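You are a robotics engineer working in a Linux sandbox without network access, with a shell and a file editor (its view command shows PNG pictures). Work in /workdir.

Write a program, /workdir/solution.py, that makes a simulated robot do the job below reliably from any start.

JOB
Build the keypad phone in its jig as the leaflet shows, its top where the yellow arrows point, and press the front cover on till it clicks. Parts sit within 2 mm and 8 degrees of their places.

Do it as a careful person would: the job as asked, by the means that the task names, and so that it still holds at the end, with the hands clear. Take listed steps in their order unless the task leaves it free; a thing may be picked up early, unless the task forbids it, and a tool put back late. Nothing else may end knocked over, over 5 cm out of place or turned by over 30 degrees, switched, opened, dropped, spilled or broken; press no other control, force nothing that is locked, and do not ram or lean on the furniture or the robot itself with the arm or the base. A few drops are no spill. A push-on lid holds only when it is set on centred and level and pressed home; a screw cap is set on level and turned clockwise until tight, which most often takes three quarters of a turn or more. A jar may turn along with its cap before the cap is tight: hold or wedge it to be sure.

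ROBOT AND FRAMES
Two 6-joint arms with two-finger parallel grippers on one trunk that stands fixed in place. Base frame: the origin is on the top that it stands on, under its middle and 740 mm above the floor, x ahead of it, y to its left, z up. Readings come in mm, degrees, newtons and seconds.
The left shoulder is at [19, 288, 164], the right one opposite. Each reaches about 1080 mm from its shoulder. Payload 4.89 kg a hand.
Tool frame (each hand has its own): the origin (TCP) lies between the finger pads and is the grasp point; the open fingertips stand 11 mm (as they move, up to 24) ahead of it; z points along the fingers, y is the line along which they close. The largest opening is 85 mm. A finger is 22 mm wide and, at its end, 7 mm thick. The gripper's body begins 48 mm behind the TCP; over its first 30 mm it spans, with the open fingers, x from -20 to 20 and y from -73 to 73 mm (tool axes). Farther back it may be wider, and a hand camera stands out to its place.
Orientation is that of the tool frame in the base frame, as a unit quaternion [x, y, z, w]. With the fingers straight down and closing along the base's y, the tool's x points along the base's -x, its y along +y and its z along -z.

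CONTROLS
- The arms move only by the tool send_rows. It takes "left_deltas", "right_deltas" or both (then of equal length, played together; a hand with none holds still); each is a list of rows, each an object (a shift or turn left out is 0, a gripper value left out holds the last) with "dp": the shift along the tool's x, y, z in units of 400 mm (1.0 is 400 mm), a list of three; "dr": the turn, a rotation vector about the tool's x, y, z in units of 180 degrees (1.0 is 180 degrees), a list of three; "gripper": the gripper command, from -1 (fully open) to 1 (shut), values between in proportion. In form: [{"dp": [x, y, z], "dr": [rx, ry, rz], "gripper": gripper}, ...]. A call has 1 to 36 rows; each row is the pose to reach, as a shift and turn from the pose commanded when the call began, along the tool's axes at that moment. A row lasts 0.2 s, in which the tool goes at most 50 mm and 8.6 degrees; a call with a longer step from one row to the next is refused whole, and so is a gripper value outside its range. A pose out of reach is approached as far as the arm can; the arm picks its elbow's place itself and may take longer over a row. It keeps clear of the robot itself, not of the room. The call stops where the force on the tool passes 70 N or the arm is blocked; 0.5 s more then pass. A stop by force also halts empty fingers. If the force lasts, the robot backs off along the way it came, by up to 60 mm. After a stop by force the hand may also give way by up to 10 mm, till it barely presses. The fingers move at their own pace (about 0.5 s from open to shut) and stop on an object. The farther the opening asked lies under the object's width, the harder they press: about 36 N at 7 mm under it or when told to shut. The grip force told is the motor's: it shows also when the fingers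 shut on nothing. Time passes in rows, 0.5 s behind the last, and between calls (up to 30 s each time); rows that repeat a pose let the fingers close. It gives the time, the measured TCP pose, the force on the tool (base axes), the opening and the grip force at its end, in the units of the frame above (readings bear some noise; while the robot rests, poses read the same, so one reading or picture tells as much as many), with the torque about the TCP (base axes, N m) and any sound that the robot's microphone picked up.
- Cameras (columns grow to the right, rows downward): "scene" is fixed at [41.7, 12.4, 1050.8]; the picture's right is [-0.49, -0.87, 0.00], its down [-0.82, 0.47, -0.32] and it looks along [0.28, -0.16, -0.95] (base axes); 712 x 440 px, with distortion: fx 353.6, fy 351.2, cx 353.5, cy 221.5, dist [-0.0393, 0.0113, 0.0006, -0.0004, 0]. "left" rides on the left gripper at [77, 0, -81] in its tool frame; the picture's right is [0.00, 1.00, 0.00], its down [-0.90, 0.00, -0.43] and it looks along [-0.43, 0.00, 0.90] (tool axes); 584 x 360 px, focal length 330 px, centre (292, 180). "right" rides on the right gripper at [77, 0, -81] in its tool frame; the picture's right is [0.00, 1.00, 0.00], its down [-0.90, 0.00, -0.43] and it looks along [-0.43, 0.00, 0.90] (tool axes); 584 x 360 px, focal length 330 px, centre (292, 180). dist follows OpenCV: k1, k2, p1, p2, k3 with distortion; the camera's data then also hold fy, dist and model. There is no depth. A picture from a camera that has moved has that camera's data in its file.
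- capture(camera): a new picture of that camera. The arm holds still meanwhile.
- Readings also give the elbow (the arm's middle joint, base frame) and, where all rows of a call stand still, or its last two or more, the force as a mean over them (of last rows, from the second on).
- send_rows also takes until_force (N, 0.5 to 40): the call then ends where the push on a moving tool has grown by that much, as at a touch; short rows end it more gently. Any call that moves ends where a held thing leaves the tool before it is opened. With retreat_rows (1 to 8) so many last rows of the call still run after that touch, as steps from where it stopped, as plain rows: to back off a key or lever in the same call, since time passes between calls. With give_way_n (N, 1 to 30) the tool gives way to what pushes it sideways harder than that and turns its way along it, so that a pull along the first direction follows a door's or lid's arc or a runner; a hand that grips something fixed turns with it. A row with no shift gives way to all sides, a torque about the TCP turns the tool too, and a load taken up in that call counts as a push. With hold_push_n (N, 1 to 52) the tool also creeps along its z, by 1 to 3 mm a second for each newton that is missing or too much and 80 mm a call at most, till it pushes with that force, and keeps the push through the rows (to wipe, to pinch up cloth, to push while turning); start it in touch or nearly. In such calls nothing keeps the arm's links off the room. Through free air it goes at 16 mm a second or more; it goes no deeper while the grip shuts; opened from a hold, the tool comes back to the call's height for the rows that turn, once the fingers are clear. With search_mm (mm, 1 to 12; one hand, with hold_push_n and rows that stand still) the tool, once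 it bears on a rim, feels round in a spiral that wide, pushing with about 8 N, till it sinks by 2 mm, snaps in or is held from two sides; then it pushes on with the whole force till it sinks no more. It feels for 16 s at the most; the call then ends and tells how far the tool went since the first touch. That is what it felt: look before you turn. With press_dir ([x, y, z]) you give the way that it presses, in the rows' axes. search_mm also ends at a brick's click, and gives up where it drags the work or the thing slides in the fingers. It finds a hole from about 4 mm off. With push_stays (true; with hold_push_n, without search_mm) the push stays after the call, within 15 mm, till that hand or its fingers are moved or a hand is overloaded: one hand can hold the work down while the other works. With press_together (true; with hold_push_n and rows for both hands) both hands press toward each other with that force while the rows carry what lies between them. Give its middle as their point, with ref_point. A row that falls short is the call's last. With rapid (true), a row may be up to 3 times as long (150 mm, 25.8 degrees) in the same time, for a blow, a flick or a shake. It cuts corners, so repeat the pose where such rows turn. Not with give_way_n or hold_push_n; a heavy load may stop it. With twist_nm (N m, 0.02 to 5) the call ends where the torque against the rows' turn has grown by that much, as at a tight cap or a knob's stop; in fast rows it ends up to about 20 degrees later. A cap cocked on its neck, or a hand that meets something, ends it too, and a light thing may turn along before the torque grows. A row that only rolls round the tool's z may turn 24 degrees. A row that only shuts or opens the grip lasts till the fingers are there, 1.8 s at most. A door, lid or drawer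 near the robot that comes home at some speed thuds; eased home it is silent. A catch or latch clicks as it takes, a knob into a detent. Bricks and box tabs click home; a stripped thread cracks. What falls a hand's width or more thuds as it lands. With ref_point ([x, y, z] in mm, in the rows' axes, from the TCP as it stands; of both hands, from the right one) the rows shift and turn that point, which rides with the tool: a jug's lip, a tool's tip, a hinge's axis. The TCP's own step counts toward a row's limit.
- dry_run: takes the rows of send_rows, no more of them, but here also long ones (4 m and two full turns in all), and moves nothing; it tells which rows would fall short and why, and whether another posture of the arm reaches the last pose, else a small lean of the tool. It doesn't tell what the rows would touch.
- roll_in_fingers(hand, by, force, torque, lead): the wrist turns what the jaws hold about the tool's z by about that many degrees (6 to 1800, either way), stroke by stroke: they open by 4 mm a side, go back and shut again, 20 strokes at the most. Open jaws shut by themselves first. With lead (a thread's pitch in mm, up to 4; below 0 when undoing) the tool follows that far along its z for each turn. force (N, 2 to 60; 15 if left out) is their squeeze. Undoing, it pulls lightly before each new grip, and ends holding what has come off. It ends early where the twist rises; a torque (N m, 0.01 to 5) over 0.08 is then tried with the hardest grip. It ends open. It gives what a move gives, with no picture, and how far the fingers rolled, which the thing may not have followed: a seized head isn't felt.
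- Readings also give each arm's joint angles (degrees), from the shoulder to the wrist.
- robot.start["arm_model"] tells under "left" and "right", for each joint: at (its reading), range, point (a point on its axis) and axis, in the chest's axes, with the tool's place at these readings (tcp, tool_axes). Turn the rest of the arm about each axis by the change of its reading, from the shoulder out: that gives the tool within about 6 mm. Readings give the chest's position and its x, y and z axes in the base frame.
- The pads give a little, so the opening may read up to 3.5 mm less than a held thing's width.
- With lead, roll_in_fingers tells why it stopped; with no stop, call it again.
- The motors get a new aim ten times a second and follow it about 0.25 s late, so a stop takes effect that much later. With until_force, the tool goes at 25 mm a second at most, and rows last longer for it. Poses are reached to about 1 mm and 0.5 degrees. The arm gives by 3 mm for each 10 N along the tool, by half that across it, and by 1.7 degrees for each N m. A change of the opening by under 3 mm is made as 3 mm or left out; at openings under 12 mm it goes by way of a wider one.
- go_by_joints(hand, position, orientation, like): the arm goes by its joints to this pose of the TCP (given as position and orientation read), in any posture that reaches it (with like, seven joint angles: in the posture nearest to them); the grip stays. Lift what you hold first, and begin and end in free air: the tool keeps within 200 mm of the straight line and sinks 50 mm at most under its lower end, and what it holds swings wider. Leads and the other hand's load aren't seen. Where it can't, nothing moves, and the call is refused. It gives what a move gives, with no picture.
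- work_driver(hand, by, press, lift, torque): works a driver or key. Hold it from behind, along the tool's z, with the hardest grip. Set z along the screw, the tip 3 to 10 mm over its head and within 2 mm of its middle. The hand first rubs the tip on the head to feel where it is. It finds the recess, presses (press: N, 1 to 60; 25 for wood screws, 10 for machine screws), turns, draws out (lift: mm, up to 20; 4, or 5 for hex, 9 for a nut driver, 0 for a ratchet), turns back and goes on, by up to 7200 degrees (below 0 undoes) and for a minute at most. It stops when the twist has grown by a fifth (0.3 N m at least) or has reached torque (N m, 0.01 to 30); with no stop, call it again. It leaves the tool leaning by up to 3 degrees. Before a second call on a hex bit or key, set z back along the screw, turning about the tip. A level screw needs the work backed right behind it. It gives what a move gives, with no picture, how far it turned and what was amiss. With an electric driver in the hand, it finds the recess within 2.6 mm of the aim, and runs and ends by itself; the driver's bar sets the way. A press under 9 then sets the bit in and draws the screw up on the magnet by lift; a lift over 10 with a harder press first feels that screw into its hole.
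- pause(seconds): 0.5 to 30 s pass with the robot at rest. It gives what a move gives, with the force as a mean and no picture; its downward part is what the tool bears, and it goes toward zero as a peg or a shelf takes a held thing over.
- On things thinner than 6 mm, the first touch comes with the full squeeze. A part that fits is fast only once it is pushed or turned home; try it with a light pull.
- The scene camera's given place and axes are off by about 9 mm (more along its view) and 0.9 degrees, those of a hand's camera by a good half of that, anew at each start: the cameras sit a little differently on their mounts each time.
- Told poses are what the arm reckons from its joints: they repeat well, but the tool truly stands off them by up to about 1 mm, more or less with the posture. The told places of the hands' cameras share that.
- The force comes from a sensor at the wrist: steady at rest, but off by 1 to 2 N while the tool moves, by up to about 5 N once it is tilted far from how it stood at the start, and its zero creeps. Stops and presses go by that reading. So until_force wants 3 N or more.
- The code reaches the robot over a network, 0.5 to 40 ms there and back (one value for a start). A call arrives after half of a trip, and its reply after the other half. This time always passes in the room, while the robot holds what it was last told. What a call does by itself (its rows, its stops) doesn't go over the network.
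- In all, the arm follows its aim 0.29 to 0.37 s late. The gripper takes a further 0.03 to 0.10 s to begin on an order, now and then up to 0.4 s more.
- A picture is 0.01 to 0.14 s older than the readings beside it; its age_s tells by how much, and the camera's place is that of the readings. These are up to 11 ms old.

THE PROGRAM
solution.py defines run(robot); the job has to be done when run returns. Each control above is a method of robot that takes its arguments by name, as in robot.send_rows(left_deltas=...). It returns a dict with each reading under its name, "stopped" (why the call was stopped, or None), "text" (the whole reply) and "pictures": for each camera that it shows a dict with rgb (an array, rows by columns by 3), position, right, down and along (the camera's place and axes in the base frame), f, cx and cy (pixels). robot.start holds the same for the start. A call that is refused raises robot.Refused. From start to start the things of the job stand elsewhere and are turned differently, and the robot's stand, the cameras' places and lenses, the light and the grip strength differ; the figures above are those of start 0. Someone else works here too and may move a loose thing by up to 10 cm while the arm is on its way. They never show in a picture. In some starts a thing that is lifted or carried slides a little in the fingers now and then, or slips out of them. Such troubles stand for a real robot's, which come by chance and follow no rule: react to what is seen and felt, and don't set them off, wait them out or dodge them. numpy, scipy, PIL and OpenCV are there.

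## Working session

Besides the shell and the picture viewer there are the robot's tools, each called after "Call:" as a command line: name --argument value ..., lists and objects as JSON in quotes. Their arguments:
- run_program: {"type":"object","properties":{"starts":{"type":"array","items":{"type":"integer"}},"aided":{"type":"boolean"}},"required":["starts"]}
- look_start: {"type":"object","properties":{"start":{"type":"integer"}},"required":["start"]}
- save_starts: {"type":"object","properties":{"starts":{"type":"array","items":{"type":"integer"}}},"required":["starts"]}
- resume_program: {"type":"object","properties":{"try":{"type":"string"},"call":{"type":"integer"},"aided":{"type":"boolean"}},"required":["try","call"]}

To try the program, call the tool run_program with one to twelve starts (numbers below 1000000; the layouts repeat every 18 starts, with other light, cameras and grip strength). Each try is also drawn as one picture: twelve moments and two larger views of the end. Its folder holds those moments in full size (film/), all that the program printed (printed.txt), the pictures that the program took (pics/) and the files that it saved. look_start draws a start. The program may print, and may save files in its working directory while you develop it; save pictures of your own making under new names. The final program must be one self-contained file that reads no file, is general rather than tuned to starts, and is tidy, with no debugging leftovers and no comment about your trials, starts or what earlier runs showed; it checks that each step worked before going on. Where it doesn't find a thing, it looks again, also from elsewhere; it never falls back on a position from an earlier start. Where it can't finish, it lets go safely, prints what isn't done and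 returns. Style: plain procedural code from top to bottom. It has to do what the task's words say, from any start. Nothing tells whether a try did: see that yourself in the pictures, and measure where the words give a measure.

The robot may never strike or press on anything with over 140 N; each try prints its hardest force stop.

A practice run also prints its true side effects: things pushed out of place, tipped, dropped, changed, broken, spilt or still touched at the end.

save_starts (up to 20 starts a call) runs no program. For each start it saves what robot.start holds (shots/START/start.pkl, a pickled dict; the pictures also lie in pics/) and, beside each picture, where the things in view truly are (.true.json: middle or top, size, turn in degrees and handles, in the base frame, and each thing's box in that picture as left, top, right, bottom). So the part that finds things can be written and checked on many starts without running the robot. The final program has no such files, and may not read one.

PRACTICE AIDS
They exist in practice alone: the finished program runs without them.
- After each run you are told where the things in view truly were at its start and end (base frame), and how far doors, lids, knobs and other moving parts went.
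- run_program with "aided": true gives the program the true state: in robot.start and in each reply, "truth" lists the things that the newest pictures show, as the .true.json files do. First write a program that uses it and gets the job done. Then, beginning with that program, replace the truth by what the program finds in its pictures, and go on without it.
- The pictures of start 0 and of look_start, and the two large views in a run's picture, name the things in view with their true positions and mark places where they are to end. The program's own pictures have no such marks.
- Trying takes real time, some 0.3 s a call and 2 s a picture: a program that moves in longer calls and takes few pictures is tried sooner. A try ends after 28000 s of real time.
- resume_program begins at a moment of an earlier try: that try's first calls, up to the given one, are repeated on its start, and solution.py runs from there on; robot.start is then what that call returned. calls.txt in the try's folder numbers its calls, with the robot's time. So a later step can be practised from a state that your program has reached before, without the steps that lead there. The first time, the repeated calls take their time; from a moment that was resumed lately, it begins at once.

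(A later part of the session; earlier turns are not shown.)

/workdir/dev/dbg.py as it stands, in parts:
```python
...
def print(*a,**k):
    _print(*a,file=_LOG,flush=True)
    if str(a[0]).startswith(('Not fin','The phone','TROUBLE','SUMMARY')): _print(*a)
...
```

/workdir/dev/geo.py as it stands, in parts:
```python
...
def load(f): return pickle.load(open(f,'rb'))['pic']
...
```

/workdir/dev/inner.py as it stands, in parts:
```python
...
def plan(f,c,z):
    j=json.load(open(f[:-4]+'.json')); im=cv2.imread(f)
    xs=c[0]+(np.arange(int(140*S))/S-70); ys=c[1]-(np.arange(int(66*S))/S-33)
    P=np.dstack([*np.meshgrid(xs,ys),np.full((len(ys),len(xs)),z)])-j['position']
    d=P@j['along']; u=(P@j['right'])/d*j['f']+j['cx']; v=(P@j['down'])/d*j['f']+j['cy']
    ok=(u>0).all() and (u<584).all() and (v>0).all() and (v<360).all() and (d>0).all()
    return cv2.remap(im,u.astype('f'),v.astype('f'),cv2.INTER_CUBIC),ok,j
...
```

View /tmp/a.png

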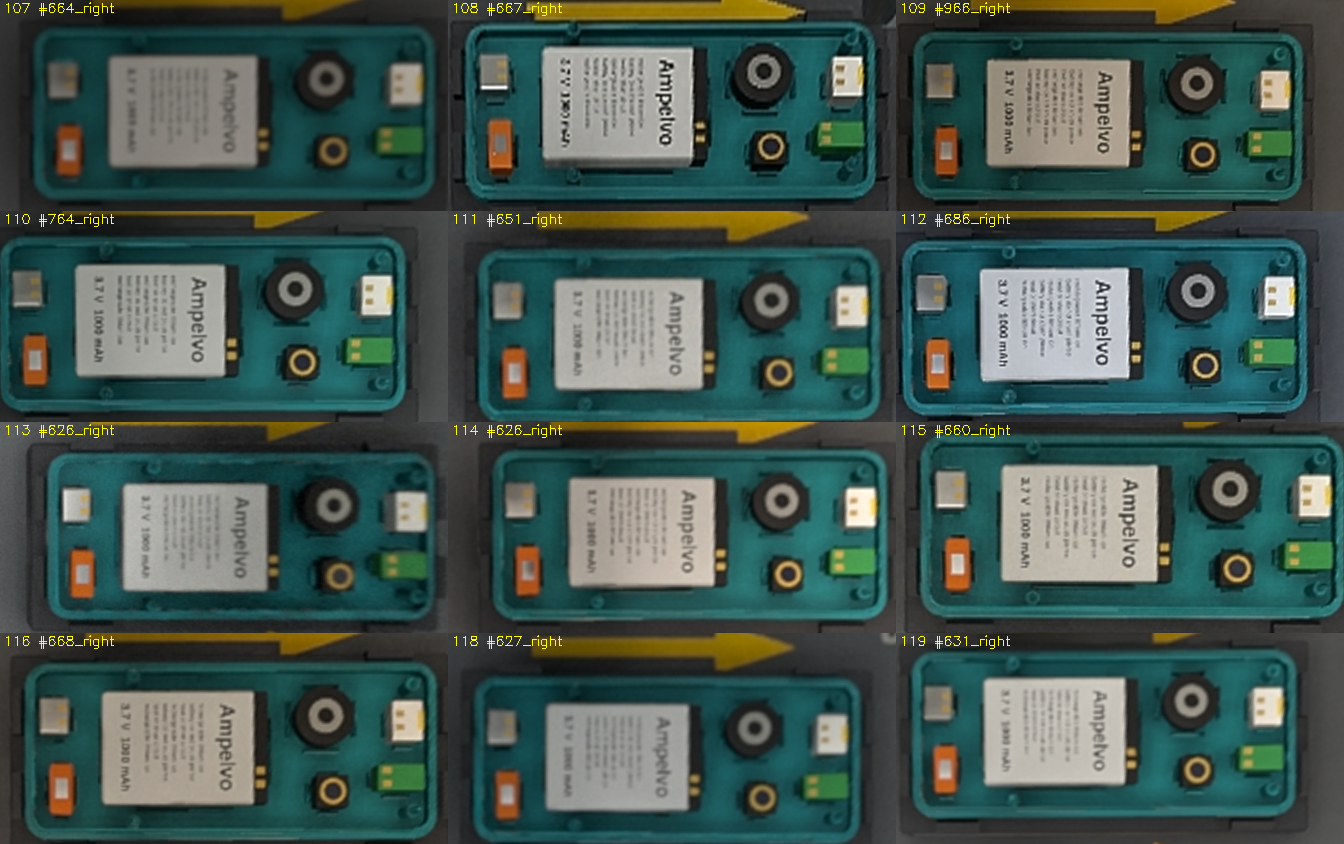

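View /tmp/b.png

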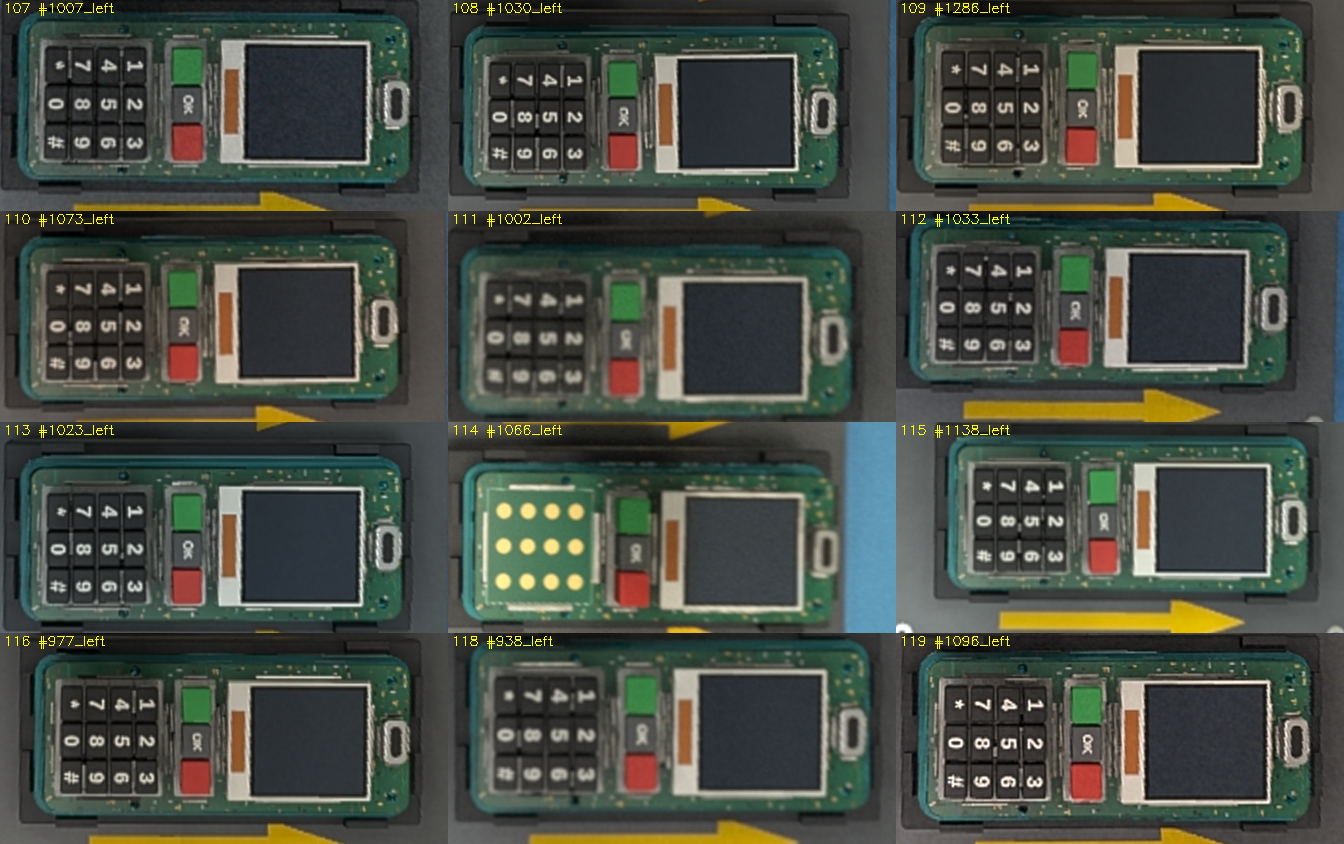

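Call:
run_program --starts '[120,121,122,123,124,135]' --aided false

```text
start 120: the program ran to its end; ended at 1173 s after 1053 calls; force stops 0; side effects: none; picture: runs/069_start120/film.png
truly, at the start (base frame, mm): rear shell middle [294.0, 75.0, 19.0], turned -96.0 degrees; flat battery middle [283.0, 247.0, 16.0], turned -96.0 degrees; round loudspeaker middle [351.0, 265.0, 16.0], turned -96.0 degrees; torch lamp middle [394.0, 109.0, 16.0], turned -96.0 degrees; vibration motor middle [410.0, 258.0, 16.0], turned -96.0 degrees; main board middle [303.0, 154.0, 14.0], turned -96.0 degrees; display middle [287.0, -380.0, 15.0], turned -74.0 degrees; call key strip middle [305.0, -440.0, 16.0], turned -74.0 degrees; number keypad middle [359.0, -359.0, 16.0], turned -74.0 degrees; front cover middle [298.0, -294.0, 10.0], turned -74.0 degrees; leaflet middle [613.0, -23.0, 133.0], turned -86.0 degrees; parts board middle [335.0, -348.0, 7.0], turned -74.0 degrees; parts board middle [329.0, 161.0, 7.0], turned -96.0 degrees
truly, at the end (base frame, mm): main board middle [323.0, -100.0, 31.0], turned -90.0 degrees; display middle [345.0, -100.0, 32.0], turned -90.0 degrees; call key strip middle [312.0, -100.0, 34.0], turned -90.0 degrees; number keypad middle [284.0, -100.0, 34.0], turned -90.0 degrees; front cover middle [322.0, -100.0, 31.0], turned -90.0 degrees; parts board middle [335.0, -348.0, 7.0], turned -74.0 degrees; parts board middle [329.0, 161.0, 7.0], turned -96.0 degrees; leaflet middle [613.0, -23.0, 133.0], turned -86.0 degrees
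The phone is built and its cover has clicked home.

start 121: the program ran to its end; ended at 1138 s after 1025 calls; force stops 0; side effects: none; picture: runs/069_start121/film.png
truly, at the start (base frame, mm): rear shell middle [245.0, 34.0, 19.0], turned -64.0 degrees; flat battery middle [144.0, 174.0, 16.0], turned -64.0 degrees; round loudspeaker middle [192.0, 225.0, 16.0], turned -64.0 degrees; main board middle [210.0, 106.0, 14.0], turned -64.0 degrees; display middle [215.0, -353.0, 15.0], turned -80.0 degrees; call key strip middle [226.0, -414.0, 16.0], turned -80.0 degrees; number keypad middle [289.0, -340.0, 16.0], turned -80.0 degrees; front cover middle [302.0, -249.0, 10.0], turned 86.0 degrees; leaflet middle [576.0, -104.0, 133.0], turned -105.0 degrees; parts board middle [266.0, -326.0, 7.0], turned -80.0 degrees; red sleeve middle [402.0, -790.0, 42.0], turned -90.0 degrees
truly, at the end (base frame, mm): rear shell middle [322.0, -100.0, 28.0], turned -90.0 degrees; main board middle [323.0, -99.0, 31.0], turned -90.0 degrees; display middle [346.0, -99.0, 32.0], turned -90.0 degrees; call key strip middle [312.0, -99.0, 34.0], turned -90.0 degrees; number keypad middle [284.0, -100.0, 34.0], turned -90.0 degrees; front cover middle [322.0, -100.0, 31.0], turned -90.0 degrees; leaflet middle [576.0, -104.0, 133.0], turned -105.0 degrees; parts board middle [266.0, -326.0, 7.0], turned -80.0 degrees; parts board middle [229.0, 126.0, 7.0], turned -64.0 degrees
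The phone is built and its cover has clicked home.

start 122: the program ran to its end; ended at 1263 s after 1111 calls; force stops 0; side effects: none; picture: runs/069_start122/film.png
truly, at the start (base frame, mm): rear shell middle [189.0, 68.0, 19.0], turned -104.0 degrees; flat battery middle [202.0, 241.0, 16.0], turned -104.0 degrees; round loudspeaker middle [271.0, 249.0, 16.0], turned -104.0 degrees; square camera middle [260.0, 205.0, 16.0], turned -104.0 degrees; torch lamp middle [292.0, 88.0, 16.0], turned -104.0 degrees; headphone socket middle [305.0, 137.0, 16.0], turned -104.0 degrees; vibration motor middle [329.0, 234.0, 16.0], turned -104.0 degrees; main board middle [209.0, 146.0, 14.0], turned -104.0 degrees; display middle [221.0, -379.0, 15.0], turned -71.0 degrees; call key strip middle [241.0, -437.0, 16.0], turned -71.0 degrees; number keypad middle [291.0, -354.0, 16.0], turned -71.0 degrees; front cover middle [227.0, -292.0, 10.0], turned -71.0 degrees; leaflet middle [603.0, -146.0, 133.0], turned -84.0 degrees; parts board middle [267.0, -344.0, 7.0], turned -71.0 degrees
truly, at the end (base frame, mm): rear shell middle [322.0, -100.0, 28.0], turned -90.0 degrees; main board middle [322.0, -100.0, 31.0], turned -90.0 degrees; display middle [345.0, -100.0, 32.0], turned -90.0 degrees; call key strip middle [312.0, -100.0, 34.0], turned -90.0 degrees; number keypad middle [284.0, -100.0, 34.0], turned -90.0 degrees; front cover middle [322.0, -100.0, 31.0], turned -90.0 degrees; leaflet middle [603.0, -146.0, 133.0], turned -84.0 degrees; parts board middle [267.0, -344.0, 7.0], turned -71.0 degrees; parts board middle [236.0, 149.0, 7.0], turned -104.0 degrees
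The phone is built and its cover has clicked home.

start 123: the program ran to its end; ended at 1655 s after 1388 calls; force stops 0; side effects: none; picture: runs/069_start123/film.png
truly, at the start (base frame, mm): rear shell middle [258.0, 105.0, 19.0], turned -83.0 degrees; flat battery middle [207.0, 270.0, 16.0], turned -83.0 degrees; round loudspeaker middle [269.0, 302.0, 16.0], turned -83.0 degrees; main board middle [248.0, 184.0, 14.0], turned -83.0 degrees; display middle [231.0, -304.0, 15.0], turned -66.0 degrees; call key strip middle [256.0, -361.0, 16.0], turned -66.0 degrees; number keypad middle [299.0, -273.0, 16.0], turned -66.0 degrees; front cover middle [229.0, -217.0, 10.0], turned -66.0 degrees; leaflet middle [539.0, 68.0, 133.0], turned -88.0 degrees; parts board middle [272.0, 197.0, 7.0], turned -83.0 degrees
truly, at the end (base frame, mm): rear shell middle [322.0, -51.0, 28.0], turned -90.0 degrees; main board middle [322.0, -50.0, 31.0], turned -90.0 degrees; display middle [345.0, -50.0, 32.0], turned -90.0 degrees; call key strip middle [312.0, -50.0, 34.0], turned -90.0 degrees; number keypad middle [283.0, -50.0, 34.0], turned -90.0 degrees; front cover middle [322.0, -51.0, 31.0], turned -90.0 degrees; leaflet middle [539.0, 68.0, 133.0], turned -88.0 degrees; parts board middle [273.0, -265.0, 7.0], turned -66.0 degrees; parts board middle [272.0, 197.0, 7.0], turned -83.0 degrees
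The phone is built and its cover has clicked home.

start 124: the program ran to its end; ended at 1122 s after 1029 calls; force stops 0; side effects: none; picture: runs/069_start124/film.png
truly, at the start (base frame, mm): rear shell middle [266.0, 57.0, 19.0], turned -91.0 degrees; flat battery middle [239.0, 228.0, 16.0], turned -91.0 degrees; round loudspeaker middle [304.0, 252.0, 16.0], turned -91.0 degrees; main board middle [267.0, 137.0, 14.0], turned -91.0 degrees; display middle [198.0, -315.0, 15.0], turned -98.0 degrees; number keypad middle [273.0, -326.0, 16.0], turned -98.0 degrees; front cover middle [245.0, -241.0, 10.0], turned -98.0 degrees; leaflet middle [581.0, 8.0, 133.0], turned -80.0 degrees; parts board middle [292.0, 147.0, 7.0], turned -91.0 degrees
truly, at the end (base frame, mm): rear shell middle [322.0, -100.0, 28.0], turned -90.0 degrees; main board middle [323.0, -100.0, 31.0], turned -90.0 degrees; display middle [346.0, -100.0, 32.0], turned -90.0 degrees; call key strip middle [312.0, -99.0, 34.0], turned -90.0 degrees; number keypad middle [284.0, -100.0, 34.0], turned -90.0 degrees; front cover middle [322.0, -100.0, 31.0], turned -90.0 degrees; parts board middle [255.0, -305.0, 7.0], turned -98.0 degrees; leaflet middle [581.0, 8.0, 133.0], turned -80.0 degrees; parts board middle [292.0, 147.0, 7.0], turned -91.0 degrees
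The phone is built and its cover has clicked home.

start 135: the program ran to its end; ended at 1217 s after 1690 calls; force stops 0; side effects: none; picture: runs/069_start135/film.png
truly, at the start (base frame, mm): rear shell middle [95.0, 121.0, 19.0], turned -87.0 degrees; flat battery middle [56.0, 290.0, 16.0], turned -87.0 degrees; headphone socket middle [185.0, 221.0, 16.0], turned -87.0 degrees; main board middle [91.0, 201.0, 14.0], turned -87.0 degrees; display middle [141.0, -218.0, 15.0], turned -87.0 degrees; call key strip middle [145.0, -279.0, 16.0], turned -87.0 degrees; number keypad middle [216.0, -213.0, 16.0], turned -87.0 degrees; front cover middle [171.0, -136.0, 10.0], turned -87.0 degrees; leaflet middle [479.0, 104.0, 133.0], turned -84.0 degrees; parts board middle [195.0, -196.0, 7.0], turned -87.0 degrees
truly, at the end (base frame, mm): rear shell middle [222.0, 0.0, 28.0], turned -90.0 degrees; main board middle [223.0, 0.0, 31.0], turned -90.0 degrees; display middle [246.0, 0.0, 32.0], turned -90.0 degrees; call key strip middle [212.0, 0.0, 34.0], turned -90.0 degrees; number keypad middle [184.0, 0.0, 34.0], turned -90.0 degrees; front cover middle [222.0, 0.0, 31.0], turned -90.0 degrees; parts board middle [195.0, -196.0, 7.0], turned -86.0 degrees; parts board middle [115.0, 213.0, 7.0], turned -87.0 degrees; leaflet middle [479.0, 104.0, 133.0], turned -84.0 degrees
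The phone is built and its cover has clicked home.
```

```bash
cd /workdir && cat > dev/lows.py <<'E'
# lows.py 'runs/068*' : the pictures taken low down (before a grip, holding, over the seat), with the TCP's place
import sys,glob,json,numpy as np
for run in sorted(glob.glob(sys.argv[1])):
    fs=[f for f in glob.glob(run+'/pics/*.json') if 'scene' not in f and '/000_' not in f]
    fs.sort(key=lambda f:int(f.split('/')[-1].split('_')[0])); out=[]
    for f in fs:
        j=json.load(open(f)); d,a=np.array(j['down']),np.array(j['along'])
        x=-0.903*d-0.43*a; z=-0.43*d+0.903*a; p=np.array(j['position'])-76.9*x+81.4*z
        out.append((int(f.split('/')[-1].split('_')[0]),p,np.degrees(np.arccos(min(1,-z[2])))))
    groups=[];prev=-9
    for i,(n,p,l) in enumerate(out):
        if p[2]<66.5 or l>5:
            if i!=prev+1: groups.append([])
            groups[-1].append((n,p,l)); prev=i
    odd=[g for g in groups if len(g)!=3]
    print(run[5:],len(groups),'grips;',' | '.join(f"#{g[0][0]} k{groups.index(g)} n{len(g)} ({g[0][1][0]:.0f},{g[0][1][1]:.0f}) l{g[0][2]:.0f}" for g in [g for g in groups if len(g)!=3]))
E
sed -i 's/for g in \[g for g in groups if len(g)!=3\]/for k,g in enumerate(groups) if len(g)!=3/; s/k{groups.index(g)}/k{k}/' dev/lows.py; python3 dev/lows.py 'runs/068*'
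```

```text
068_start107 15 grips; #680 k8 n2 (270,223) l0 | #751 k9 n2 (158,-215) l0 | #808 k10 n2 (222,-293) l0 | #878 k11 n2 (145,-276) l0 | #906 k12 n2 (159,-216) l0 | #968 k13 n2 (227,-231) l0 | #1022 k14 n2 (296,-114) l5
068_start108 14 grips; #761 k9 n2 (248,-351) l0 | #822 k10 n2 (323,-417) l0 | #937 k11 n2 (242,-413) l0 | #992 k12 n2 (318,-355) l0 | #1045 k13 n2 (288,-273) l0
068_start109 15 grips; #1046 k10 n2 (240,-258) l0 | #1118 k11 n2 (308,-332) l0 | #1184 k12 n2 (229,-319) l0 | #1247 k13 n2 (309,-269) l0 | #1301 k14 n2 (288,-185) l0
068_start110 18 grips; #160 k0 n2 (254,28) l0 | #189 k1 n1 (310,-79) l0 | #215 k2 n2 (312,-79) l0 | #250 k3 n2 (251,30) l0 | #845 k13 n2 (237,-341) l0 | #914 k14 n2 (324,-391) l0 | #973 k15 n2 (242,-401) l0 | #1030 k16 n2 (306,-330) l0
068_start111 14 grips; #738 k9 n2 (187,-202) l0 | #797 k10 n2 (258,-273) l0 | #863 k11 n2 (178,-263) l0 | #957 k12 n2 (256,-209) l0 | #1017 k13 n2 (297,-110) l0
068_start112 16 grips; #604 k7 n2 (274,298) l0 | #767 k10 n2 (196,-265) l0 | #825 k11 n2 (248,-351) l0 | #901 k12 n2 (174,-324) l0 | #929 k13 n2 (197,-264) l0 | #989 k14 n2 (261,-290) l0 | #1048 k15 n2 (285,-194) l0
068_start113 17 grips; #162 k0 n2 (213,122) l0 | #725 k10 n2 (229,-274) l0 | #783 k11 n2 (308,-336) l0 | #843 k12 n2 (228,-336) l0 | #885 k13 n2 (261,-106) l0 | #922 k14 n2 (230,-274) l0 | #980 k15 n2 (300,-274) l0 | #1038 k16 n2 (350,-150) l5
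068_start114 20 grips; #642 k8 n2 (189,89) l0 | #668 k9 n1 (206,67) l0 | #695 k10 n1 (206,66) l0 | #723 k11 n1 (207,66) l0 | #755 k12 n1 (207,67) l0 | #800 k13 n2 (174,66) l0 | #913 k15 n2 (263,-354) l0 | #974 k16 n2 (358,-389) l0 | #1034 k17 n2 (281,-413) l0 | #1099 k18 n2 (330,-332) l0
068_start115 22 grips; #163 k0 n2 (254,99) l0 | #721 k10 n2 (195,-251) l0 | #749 k11 n4 (193,-284) l0 | #781 k12 n6 (239,-152) l0 | #824 k13 n5 (246,-137) l0 | #871 k14 n2 (260,-320) l0 | #939 k16 n1 (185,-313) l0 | #975 k17 n6 (177,-344) l15 | #1073 k18 n2 (270,-258) l0 | #1097 k19 n2 (262,-292) l0 | #1129 k20 n2 (286,-221) l0
068_start116 15 grips; #405 k4 n2 (391,65) l0 | #810 k11 n2 (287,-366) l0 | #873 k12 n2 (207,-348) l0 | #932 k13 n2 (292,-304) l0 | #993 k14 n2 (276,-218) l0
068_start118 14 grips; #713 k9 n2 (206,-253) l0 | #770 k10 n2 (285,-315) l0 | #830 k11 n2 (204,-315) l0 | #890 k12 n2 (276,-253) l0 | #953 k13 n2 (329,-120) l4
068_start119 18 grips; #714 k9 n2 (276,-267) l0 | #773 k10 n2 (357,-327) l0 | #839 k11 n2 (278,-329) l0 | #882 k12 n1 (314,-71) l0 | #923 k13 n2 (311,-78) l15 | #954 k14 n2 (277,-267) l0 | #997 k15 n2 (288,-189) l0 | #1058 k16 n2 (347,-264) l0 | #1111 k17 n2 (378,-166) l0
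```

```bash
cd /workdir && python3 dev/inner.py 069 120:322:-100 121:322:-100 122:322:-100 123:322:-50 124:322:-100 135:222:0 && python3 -c "
import cv2,numpy as np
cv2.imwrite('/tmp/c.png',np.vstack([cv2.imread('/tmp/a.png'),cv2.imread('/tmp/b.png')]))"; python3 dev/lows.py 'runs/069*'; md5sum solution.py runs/069_start135/solution.py runs/068_start107/solution.py
```

```text
069_start120 15 grips; #731 k8 n2 (300,155) l0 | #796 k9 n2 (289,-379) l0 | #885 k10 n2 (383,-415) l0 | #955 k11 n2 (304,-438) l0 | #1011 k12 n2 (357,-359) l0 | #1040 k13 n1 (307,-326) l0
069_start121 15 grips; #589 k7 n2 (245,251) l0 | #767 k10 n2 (217,-355) l0 | #827 k11 n2 (306,-401) l0 | #903 k12 n2 (226,-416) l0 | #973 k13 n2 (285,-342) l0
069_start122 17 grips; #417 k4 n2 (258,208) l0 | #745 k10 n2 (208,149) l0 | #828 k11 n2 (223,-379) l0 | #901 k12 n2 (319,-412) l0 | #978 k13 n2 (239,-440) l15 | #1016 k14 n2 (224,-380) l0 | #1071 k15 n2 (290,-356) l0 | #1131 k16 n2 (230,-293) l0
069_start123 17 grips; #548 k6 n2 (334,260) l0 | #594 k7 n1 (332,-59) l29 | #1176 k11 n2 (231,-303) l0 | #1209 k12 n1 (307,-297) l0 | #1233 k13 n2 (329,-326) l0 | #1293 k14 n2 (256,-361) l0 | #1349 k15 n2 (296,-274) l0 | #1404 k16 n2 (230,-216) l0
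069_start124 15 grips; #720 k9 n2 (200,-312) l0 | #788 k10 n2 (270,-386) l0 | #887 k11 n2 (194,-374) l30 | #916 k12 n2 (203,-313) l0 | #975 k13 n2 (271,-324) l0
069_start135 17 grips; #240 k1 n2 (53,293) l15 | #964 k3 n2 (123,307) l45 | #1433 k11 n2 (144,-216) l0 | #1491 k12 n2 (226,-273) l0 | #1551 k13 n2 (148,-278) l0 | #1584 k14 n2 (144,-215) l0 | #1641 k15 n2 (213,-211) l0 | #1704 k16 n2 (173,-133) l0
14018c6400534fff6909077ceecb83c0  solution.py
14018c6400534fff6909077ceecb83c0  runs/069_start135/solution.py
14018c6400534fff6909077ceecb83c0  runs/068_start107/solution.py
```

View /tmp/c.png

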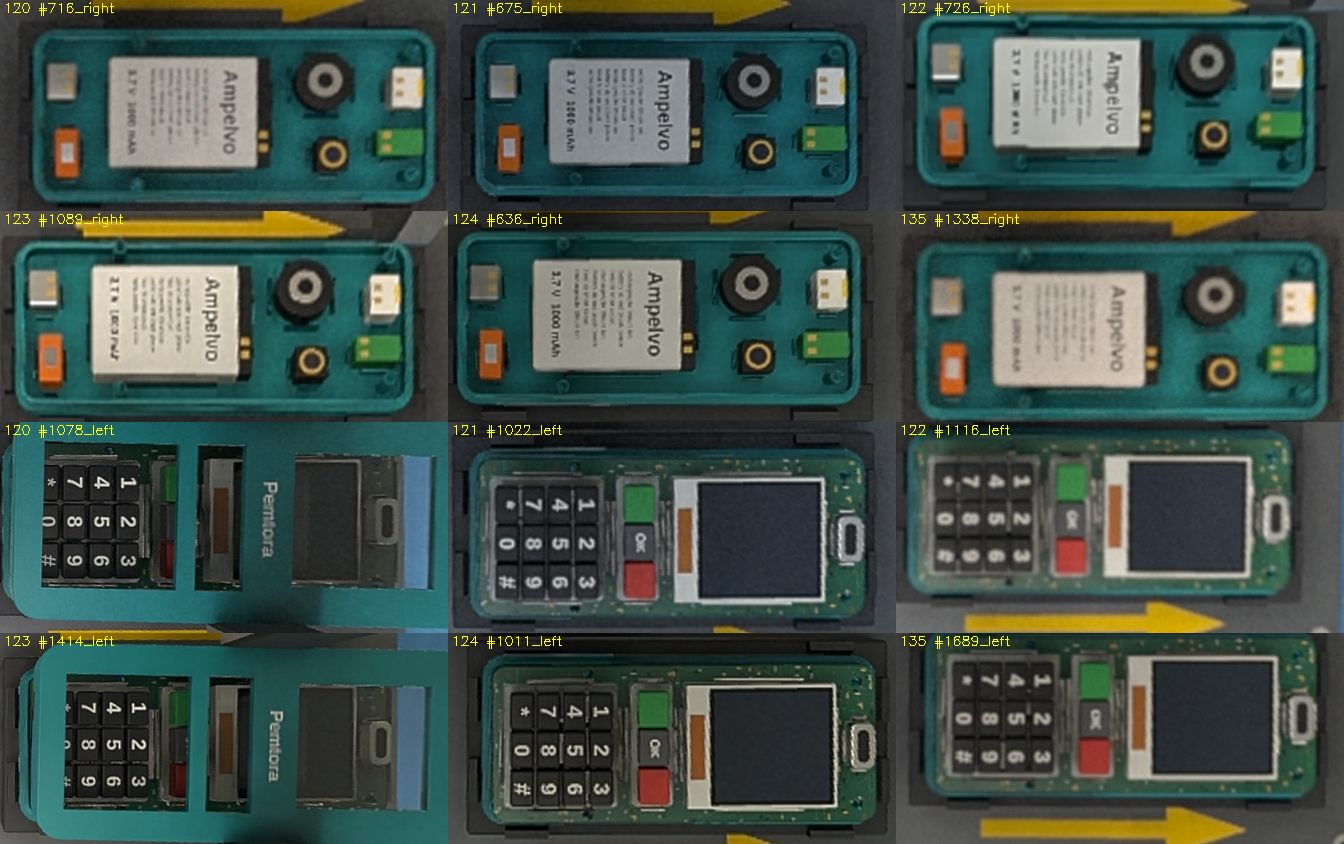

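```bash
cd /workdir && cat > dev/regrips.py <<'E'
import sys,glob,json,numpy as np
for run in sorted(glob.glob('runs/06[89]*')):
    fs=[f for f in glob.glob(run+'/pics/*.json') if 'scene' not in f and '/000_' not in f]
    fs.sort(key=lambda f:int(f.split('/')[-1].split('_')[0])); groups=[];prev=-9
    for i,f in enumerate(fs):
        j=json.load(open(f)); d,a=np.array(j['down']),np.array(j['along'])
        x=-0.903*d-0.43*a; z=-0.43*d+0.903*a; p=np.array(j['position'])-76.9*x+81.4*z; l=np.degrees(np.arccos(min(1,-z[2])))
        if p[2]<66.5 or l>8:
            if i!=prev+1: groups.append([])
            groups[-1].append((int(f.split('/')[-1].split('_')[0]),p,l)); prev=i
    if len(groups)!=14 or any(len(g) not in(2,3) for g in groups):
        print(run[-3:],' '.join(f"{g[0][0]}:({g[0][1][0]:.0f},{g[0][1][1]:.0f})n{len(g)}" for g in groups))
E
python3 dev/regrips.py
```

```text
107 162:(237,151)n3 229:(281,317)n3 299:(350,312)n3 361:(331,271)n3 433:(341,149)n3 497:(362,195)n3 560:(383,243)n3 623:(404,287)n3 680:(270,223)n2 751:(158,-215)n2 808:(222,-293)n2 878:(145,-276)n2 906:(159,-216)n2 968:(227,-231)n2 1022:(296,-114)n2
109 162:(259,66)n3 228:(148,197)n3 289:(191,252)n3 351:(213,214)n3 416:(320,150)n3 473:(295,194)n3 777:(259,69)n3 863:(269,239)n3 922:(245,282)n3 981:(218,134)n3 1046:(240,-258)n2 1118:(308,-332)n2 1184:(229,-319)n2 1247:(309,-269)n2 1301:(288,-185)n2
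110 160:(254,28)n2 189:(310,-79)n1 215:(312,-79)n2 250:(251,30)n2 278:(318,-95)n3 341:(219,196)n3 404:(283,224)n3 459:(285,178)n3 518:(347,73)n3 573:(346,123)n3 664:(344,176)n3 722:(342,225)n3 779:(251,108)n3 845:(237,-341)n2 914:(324,-391)n2 973:(242,-401)n2 1030:(306,-330)n2 1088:(264,-234)n3
112 161:(220,88)n3 229:(156,248)n3 291:(215,286)n3 355:(223,242)n3 419:(304,148)n3 484:(293,198)n3 544:(283,249)n3 604:(274,298)n2 640:(218,87)n3 701:(204,166)n3 767:(196,-265)n2 825:(248,-351)n2 901:(174,-324)n2 929:(197,-264)n2 989:(261,-290)n2 1048:(285,-194)n2
113 162:(213,122)n2 187:(270,-45)n3 249:(166,287)n3 312:(230,317)n3 369:(234,273)n3 429:(304,172)n3 483:(298,222)n3 543:(293,275)n3 599:(289,324)n3 654:(205,201)n3 725:(229,-274)n2 783:(308,-336)n2 843:(228,-336)n2 885:(261,-106)n2 922:(230,-274)n2 980:(300,-274)n2 1038:(350,-150)n2
114 161:(194,10)n3 227:(155,178)n3 284:(219,206)n3 348:(220,161)n3 408:(287,58)n3 469:(283,109)n3 524:(280,161)n3 582:(278,210)n3 642:(189,89)n2 668:(206,67)n1 695:(206,66)n1 723:(207,66)n1 755:(207,67)n1 800:(174,66)n2 841:(188,90)n3 913:(263,-354)n2 974:(358,-389)n2 1034:(281,-413)n2 1099:(330,-332)n2 1155:(254,-254)n3
115 163:(254,99)n2 190:(272,-50)n3 251:(155,239)n3 316:(204,290)n3 381:(222,249)n3 441:(322,178)n3 500:(300,223)n3 560:(278,271)n3 621:(257,315)n3 675:(221,171)n3 721:(195,-251)n2 749:(193,-284)n4 781:(239,-152)n6 824:(246,-137)n5 871:(260,-320)n2 895:(264,-355)n3 939:(185,-313)n1 975:(177,-344)n6 1073:(270,-258)n2 1097:(262,-292)n2 1129:(286,-221)n2 1153:(282,-186)n3
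116 162:(295,25)n3 225:(267,194)n3 283:(333,219)n3 343:(332,174)n3 405:(391,65)n2 440:(293,23)n3 500:(391,116)n3 570:(392,168)n3 627:(394,217)n3 683:(297,105)n3 750:(223,-288)n3 810:(287,-366)n2 873:(207,-348)n2 932:(292,-304)n2 993:(276,-218)n2
119 162:(261,170)n3 233:(221,338)n3 292:(285,366)n3 351:(288,321)n3 415:(354,218)n3 475:(350,269)n3 532:(348,321)n3 589:(345,370)n3 647:(257,250)n3 714:(276,-267)n2 773:(357,-327)n2 839:(278,-329)n2 882:(314,-71)n1 923:(311,-78)n2 954:(277,-267)n2 997:(288,-189)n2 1058:(347,-264)n2 1111:(378,-166)n2
120 161:(292,75)n3 225:(280,247)n3 288:(348,265)n3 380:(343,220)n3 445:(391,107)n3 502:(397,157)n3 560:(402,209)n3 673:(407,259)n3 731:(300,155)n2 796:(289,-379)n2 885:(383,-415)n2 955:(304,-438)n2 1011:(357,-359)n2 1040:(307,-326)n1 1062:(300,-292)n3
121 161:(244,36)n3 224:(143,174)n3 281:(191,225)n3 343:(211,185)n3 406:(312,113)n3 467:(289,159)n3 523:(266,207)n3 589:(245,251)n2 632:(208,119)n3 691:(209,107)n3 767:(217,-355)n2 827:(306,-401)n2 903:(226,-416)n2 973:(285,-342)n2 1037:(303,-250)n3
122 161:(188,70)n3 231:(201,242)n3 298:(198,243)n3 360:(270,251)n3 417:(258,208)n2 456:(264,188)n3 510:(290,88)n3 564:(302,137)n3 626:(314,187)n3 687:(327,236)n3 745:(208,149)n2 828:(223,-379)n2 901:(319,-412)n2 978:(239,-440)n2 1016:(224,-380)n2 1071:(290,-356)n2 1131:(230,-293)n2
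123 162:(257,105)n3 238:(206,269)n3 301:(268,302)n3 361:(273,257)n3 425:(346,157)n3 482:(339,208)n3 548:(334,260)n2 594:(332,-59)n1 956:(258,105)n3 1048:(327,310)n3 1107:(247,183)n3 1176:(231,-303)n2 1209:(307,-297)n1 1233:(329,-326)n2 1293:(256,-361)n2 1349:(296,-274)n2 1404:(230,-216)n2
124 160:(262,58)n3 230:(235,227)n3 291:(302,252)n3 355:(300,207)n3 410:(358,97)n3 474:(359,148)n3 533:(359,201)n3 590:(360,251)n3 651:(264,137)n3 720:(200,-312)n2 788:(270,-386)n2 887:(194,-374)n2 916:(203,-313)n2 975:(271,-324)n2 1027:(247,-238)n3
135 161:(93,120)n3 240:(53,293)n2 268:(90,121)n3 964:(123,307)n2 1004:(88,121)n3 1062:(119,273)n3 1117:(185,168)n3 1173:(181,219)n3 1233:(179,271)n3 1293:(177,320)n3 1353:(88,200)n3 1433:(144,-216)n2 1491:(226,-273)n2 1551:(148,-278)n2 1584:(144,-215)n2 1641:(213,-211)n2 1704:(173,-133)n2
```

```bash
cd /workdir && python3 - <<'E'
import glob,cv2,numpy as np
want=[(109,473,3),(109,473,5),(110,189,0),(110,278,0),(112,604,1),(113,187,0),(113,885,0),(114,668,0),(115,190,0),(115,721,0),(115,781,0),(115,975,0),(115,1073,0),(115,1129,0),(116,405,1),(119,882,0),(121,632,0),(122,298,0),(122,456,0),(123,594,0),(107,878,0),(112,901,0),(124,887,0),(135,240,0)]
ims=[]
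for s,n,k in want:
    fs=[f for f in glob.glob(f'runs/06[89]_start{s}/pics/*.png') if 'scene' not in f and '/000_' not in f]
    num=lambda f:int(f.split('/')[-1].split('_')[0]); fs.sort(key=num); i=[num(f) for f in fs].index(n)+k
    im=cv2.imread(fs[i])[60:330,122:462].copy(); cv2.putText(im,f'{s} #{num(fs[i])}',(3,14),0,0.5,(0,255,255),2); ims.append(im)
g=np.vstack([np.hstack(ims[i:i+6]) for i in range(0,24,6)]); cv2.imwrite('/tmp/a.png',cv2.resize(g,None,fx=0.85,fy=0.85,interpolation=cv2.INTER_AREA))
E
```

```text
(no output)
```

View /tmp/a.png

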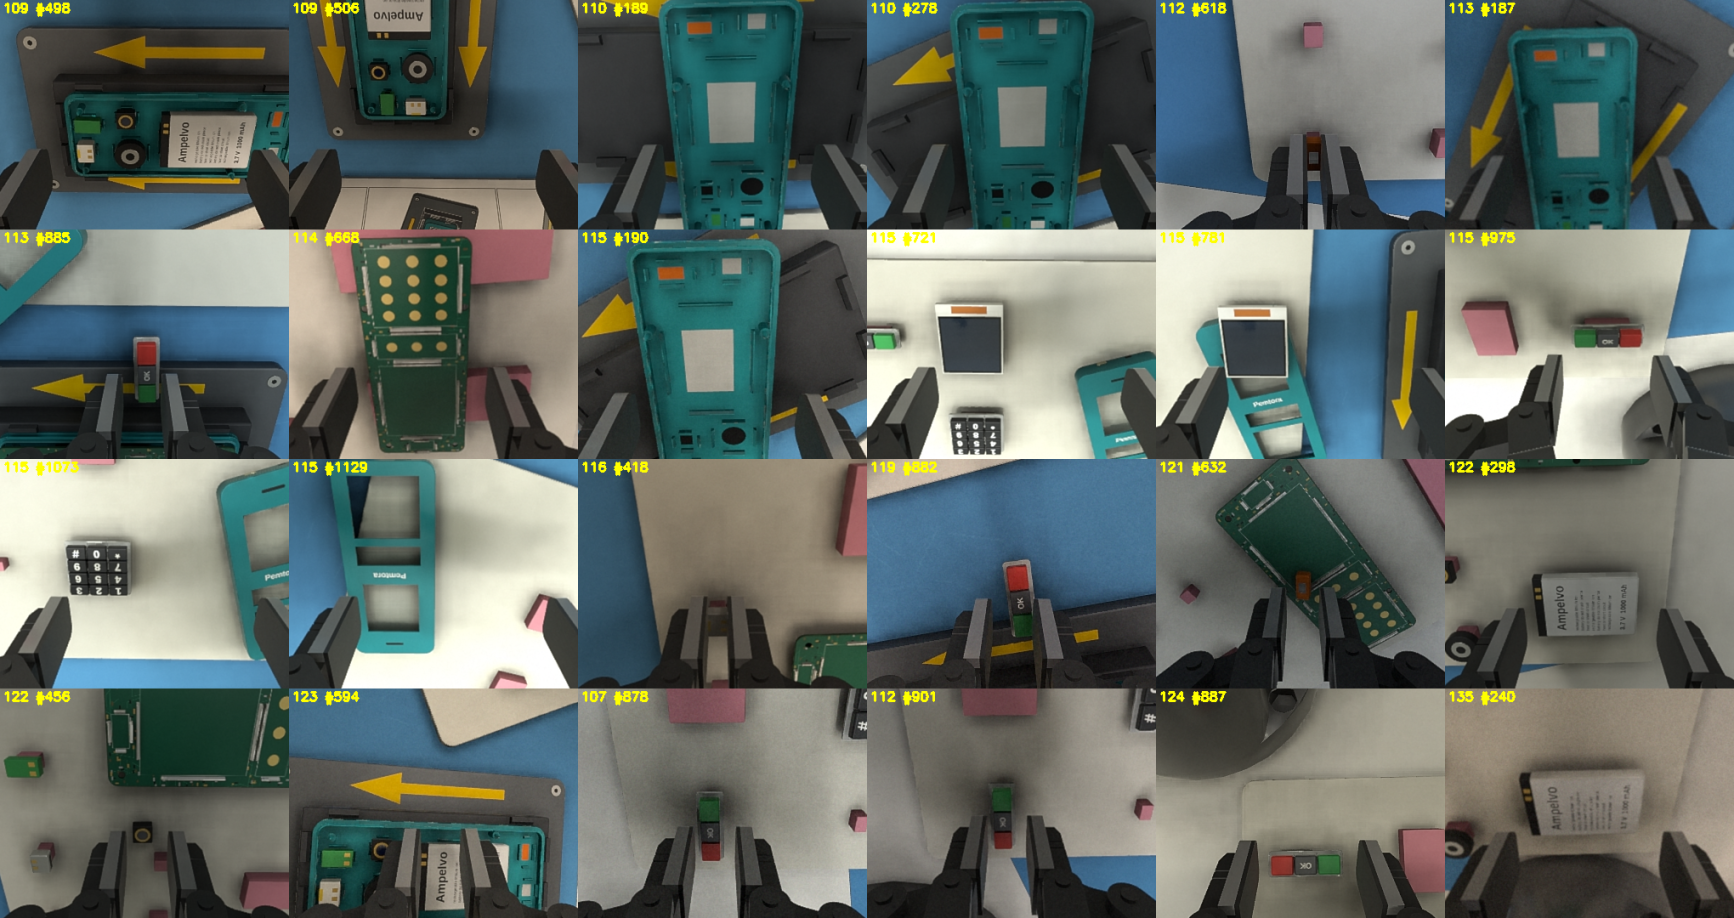

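```bash
cd /workdir && python3 - <<'E'
import glob,cv2,numpy as np
num=lambda f:int(f.split('/')[-1].split('_')[0])
ims=[]
for s,lo,hi in ((109,473,790),(123,548,970)):
    fs=sorted([f for f in glob.glob(f'runs/06[89]_start{s}/pics/*.png') if 'scene' not in f and lo<=num(f)<=hi],key=num)
    for f in fs[1:6]+fs[-14::3]:
        im=cv2.imread(f)[40:310,122:462].copy(); cv2.putText(im,f'{s} #{num(f)}',(3,14),0,0.5,(0,255,255),2); ims.append(im)
cv2.imwrite('/tmp/a.png',np.vstack([np.hstack(ims[i:i+5]) for i in range(0,20,5)]))
E
```

```text
(no output)
```

View /tmp/a.png

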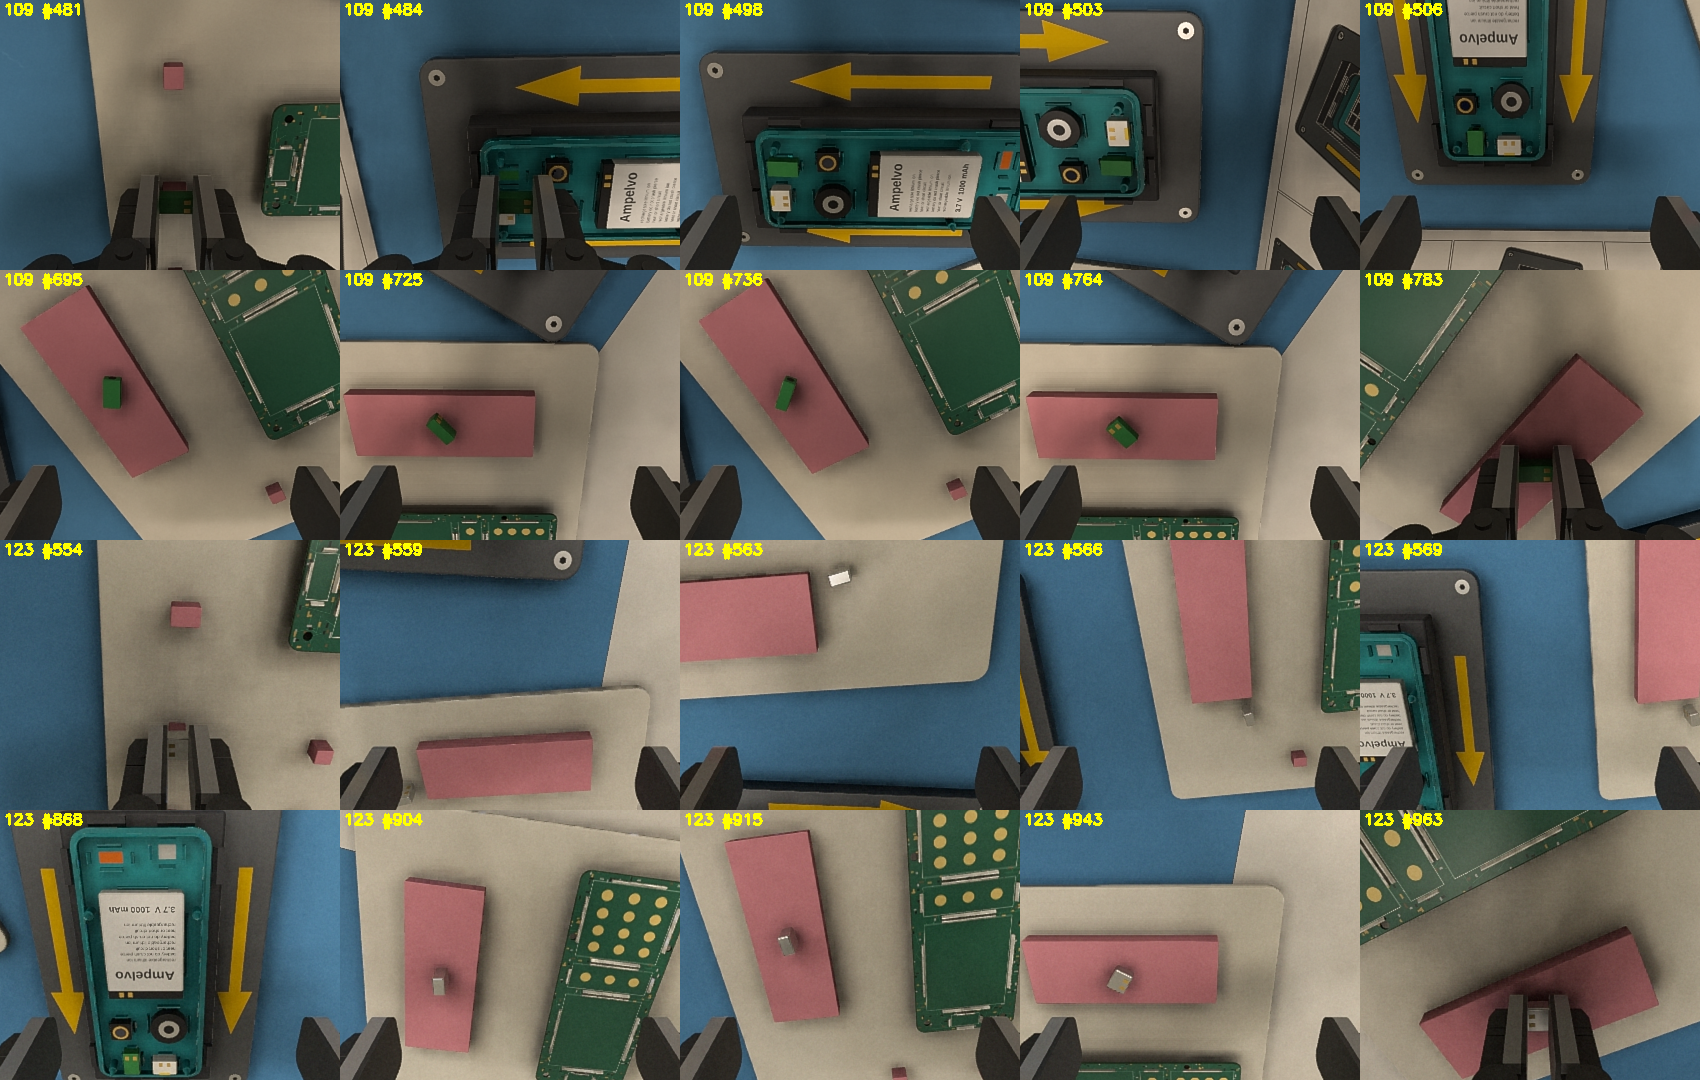

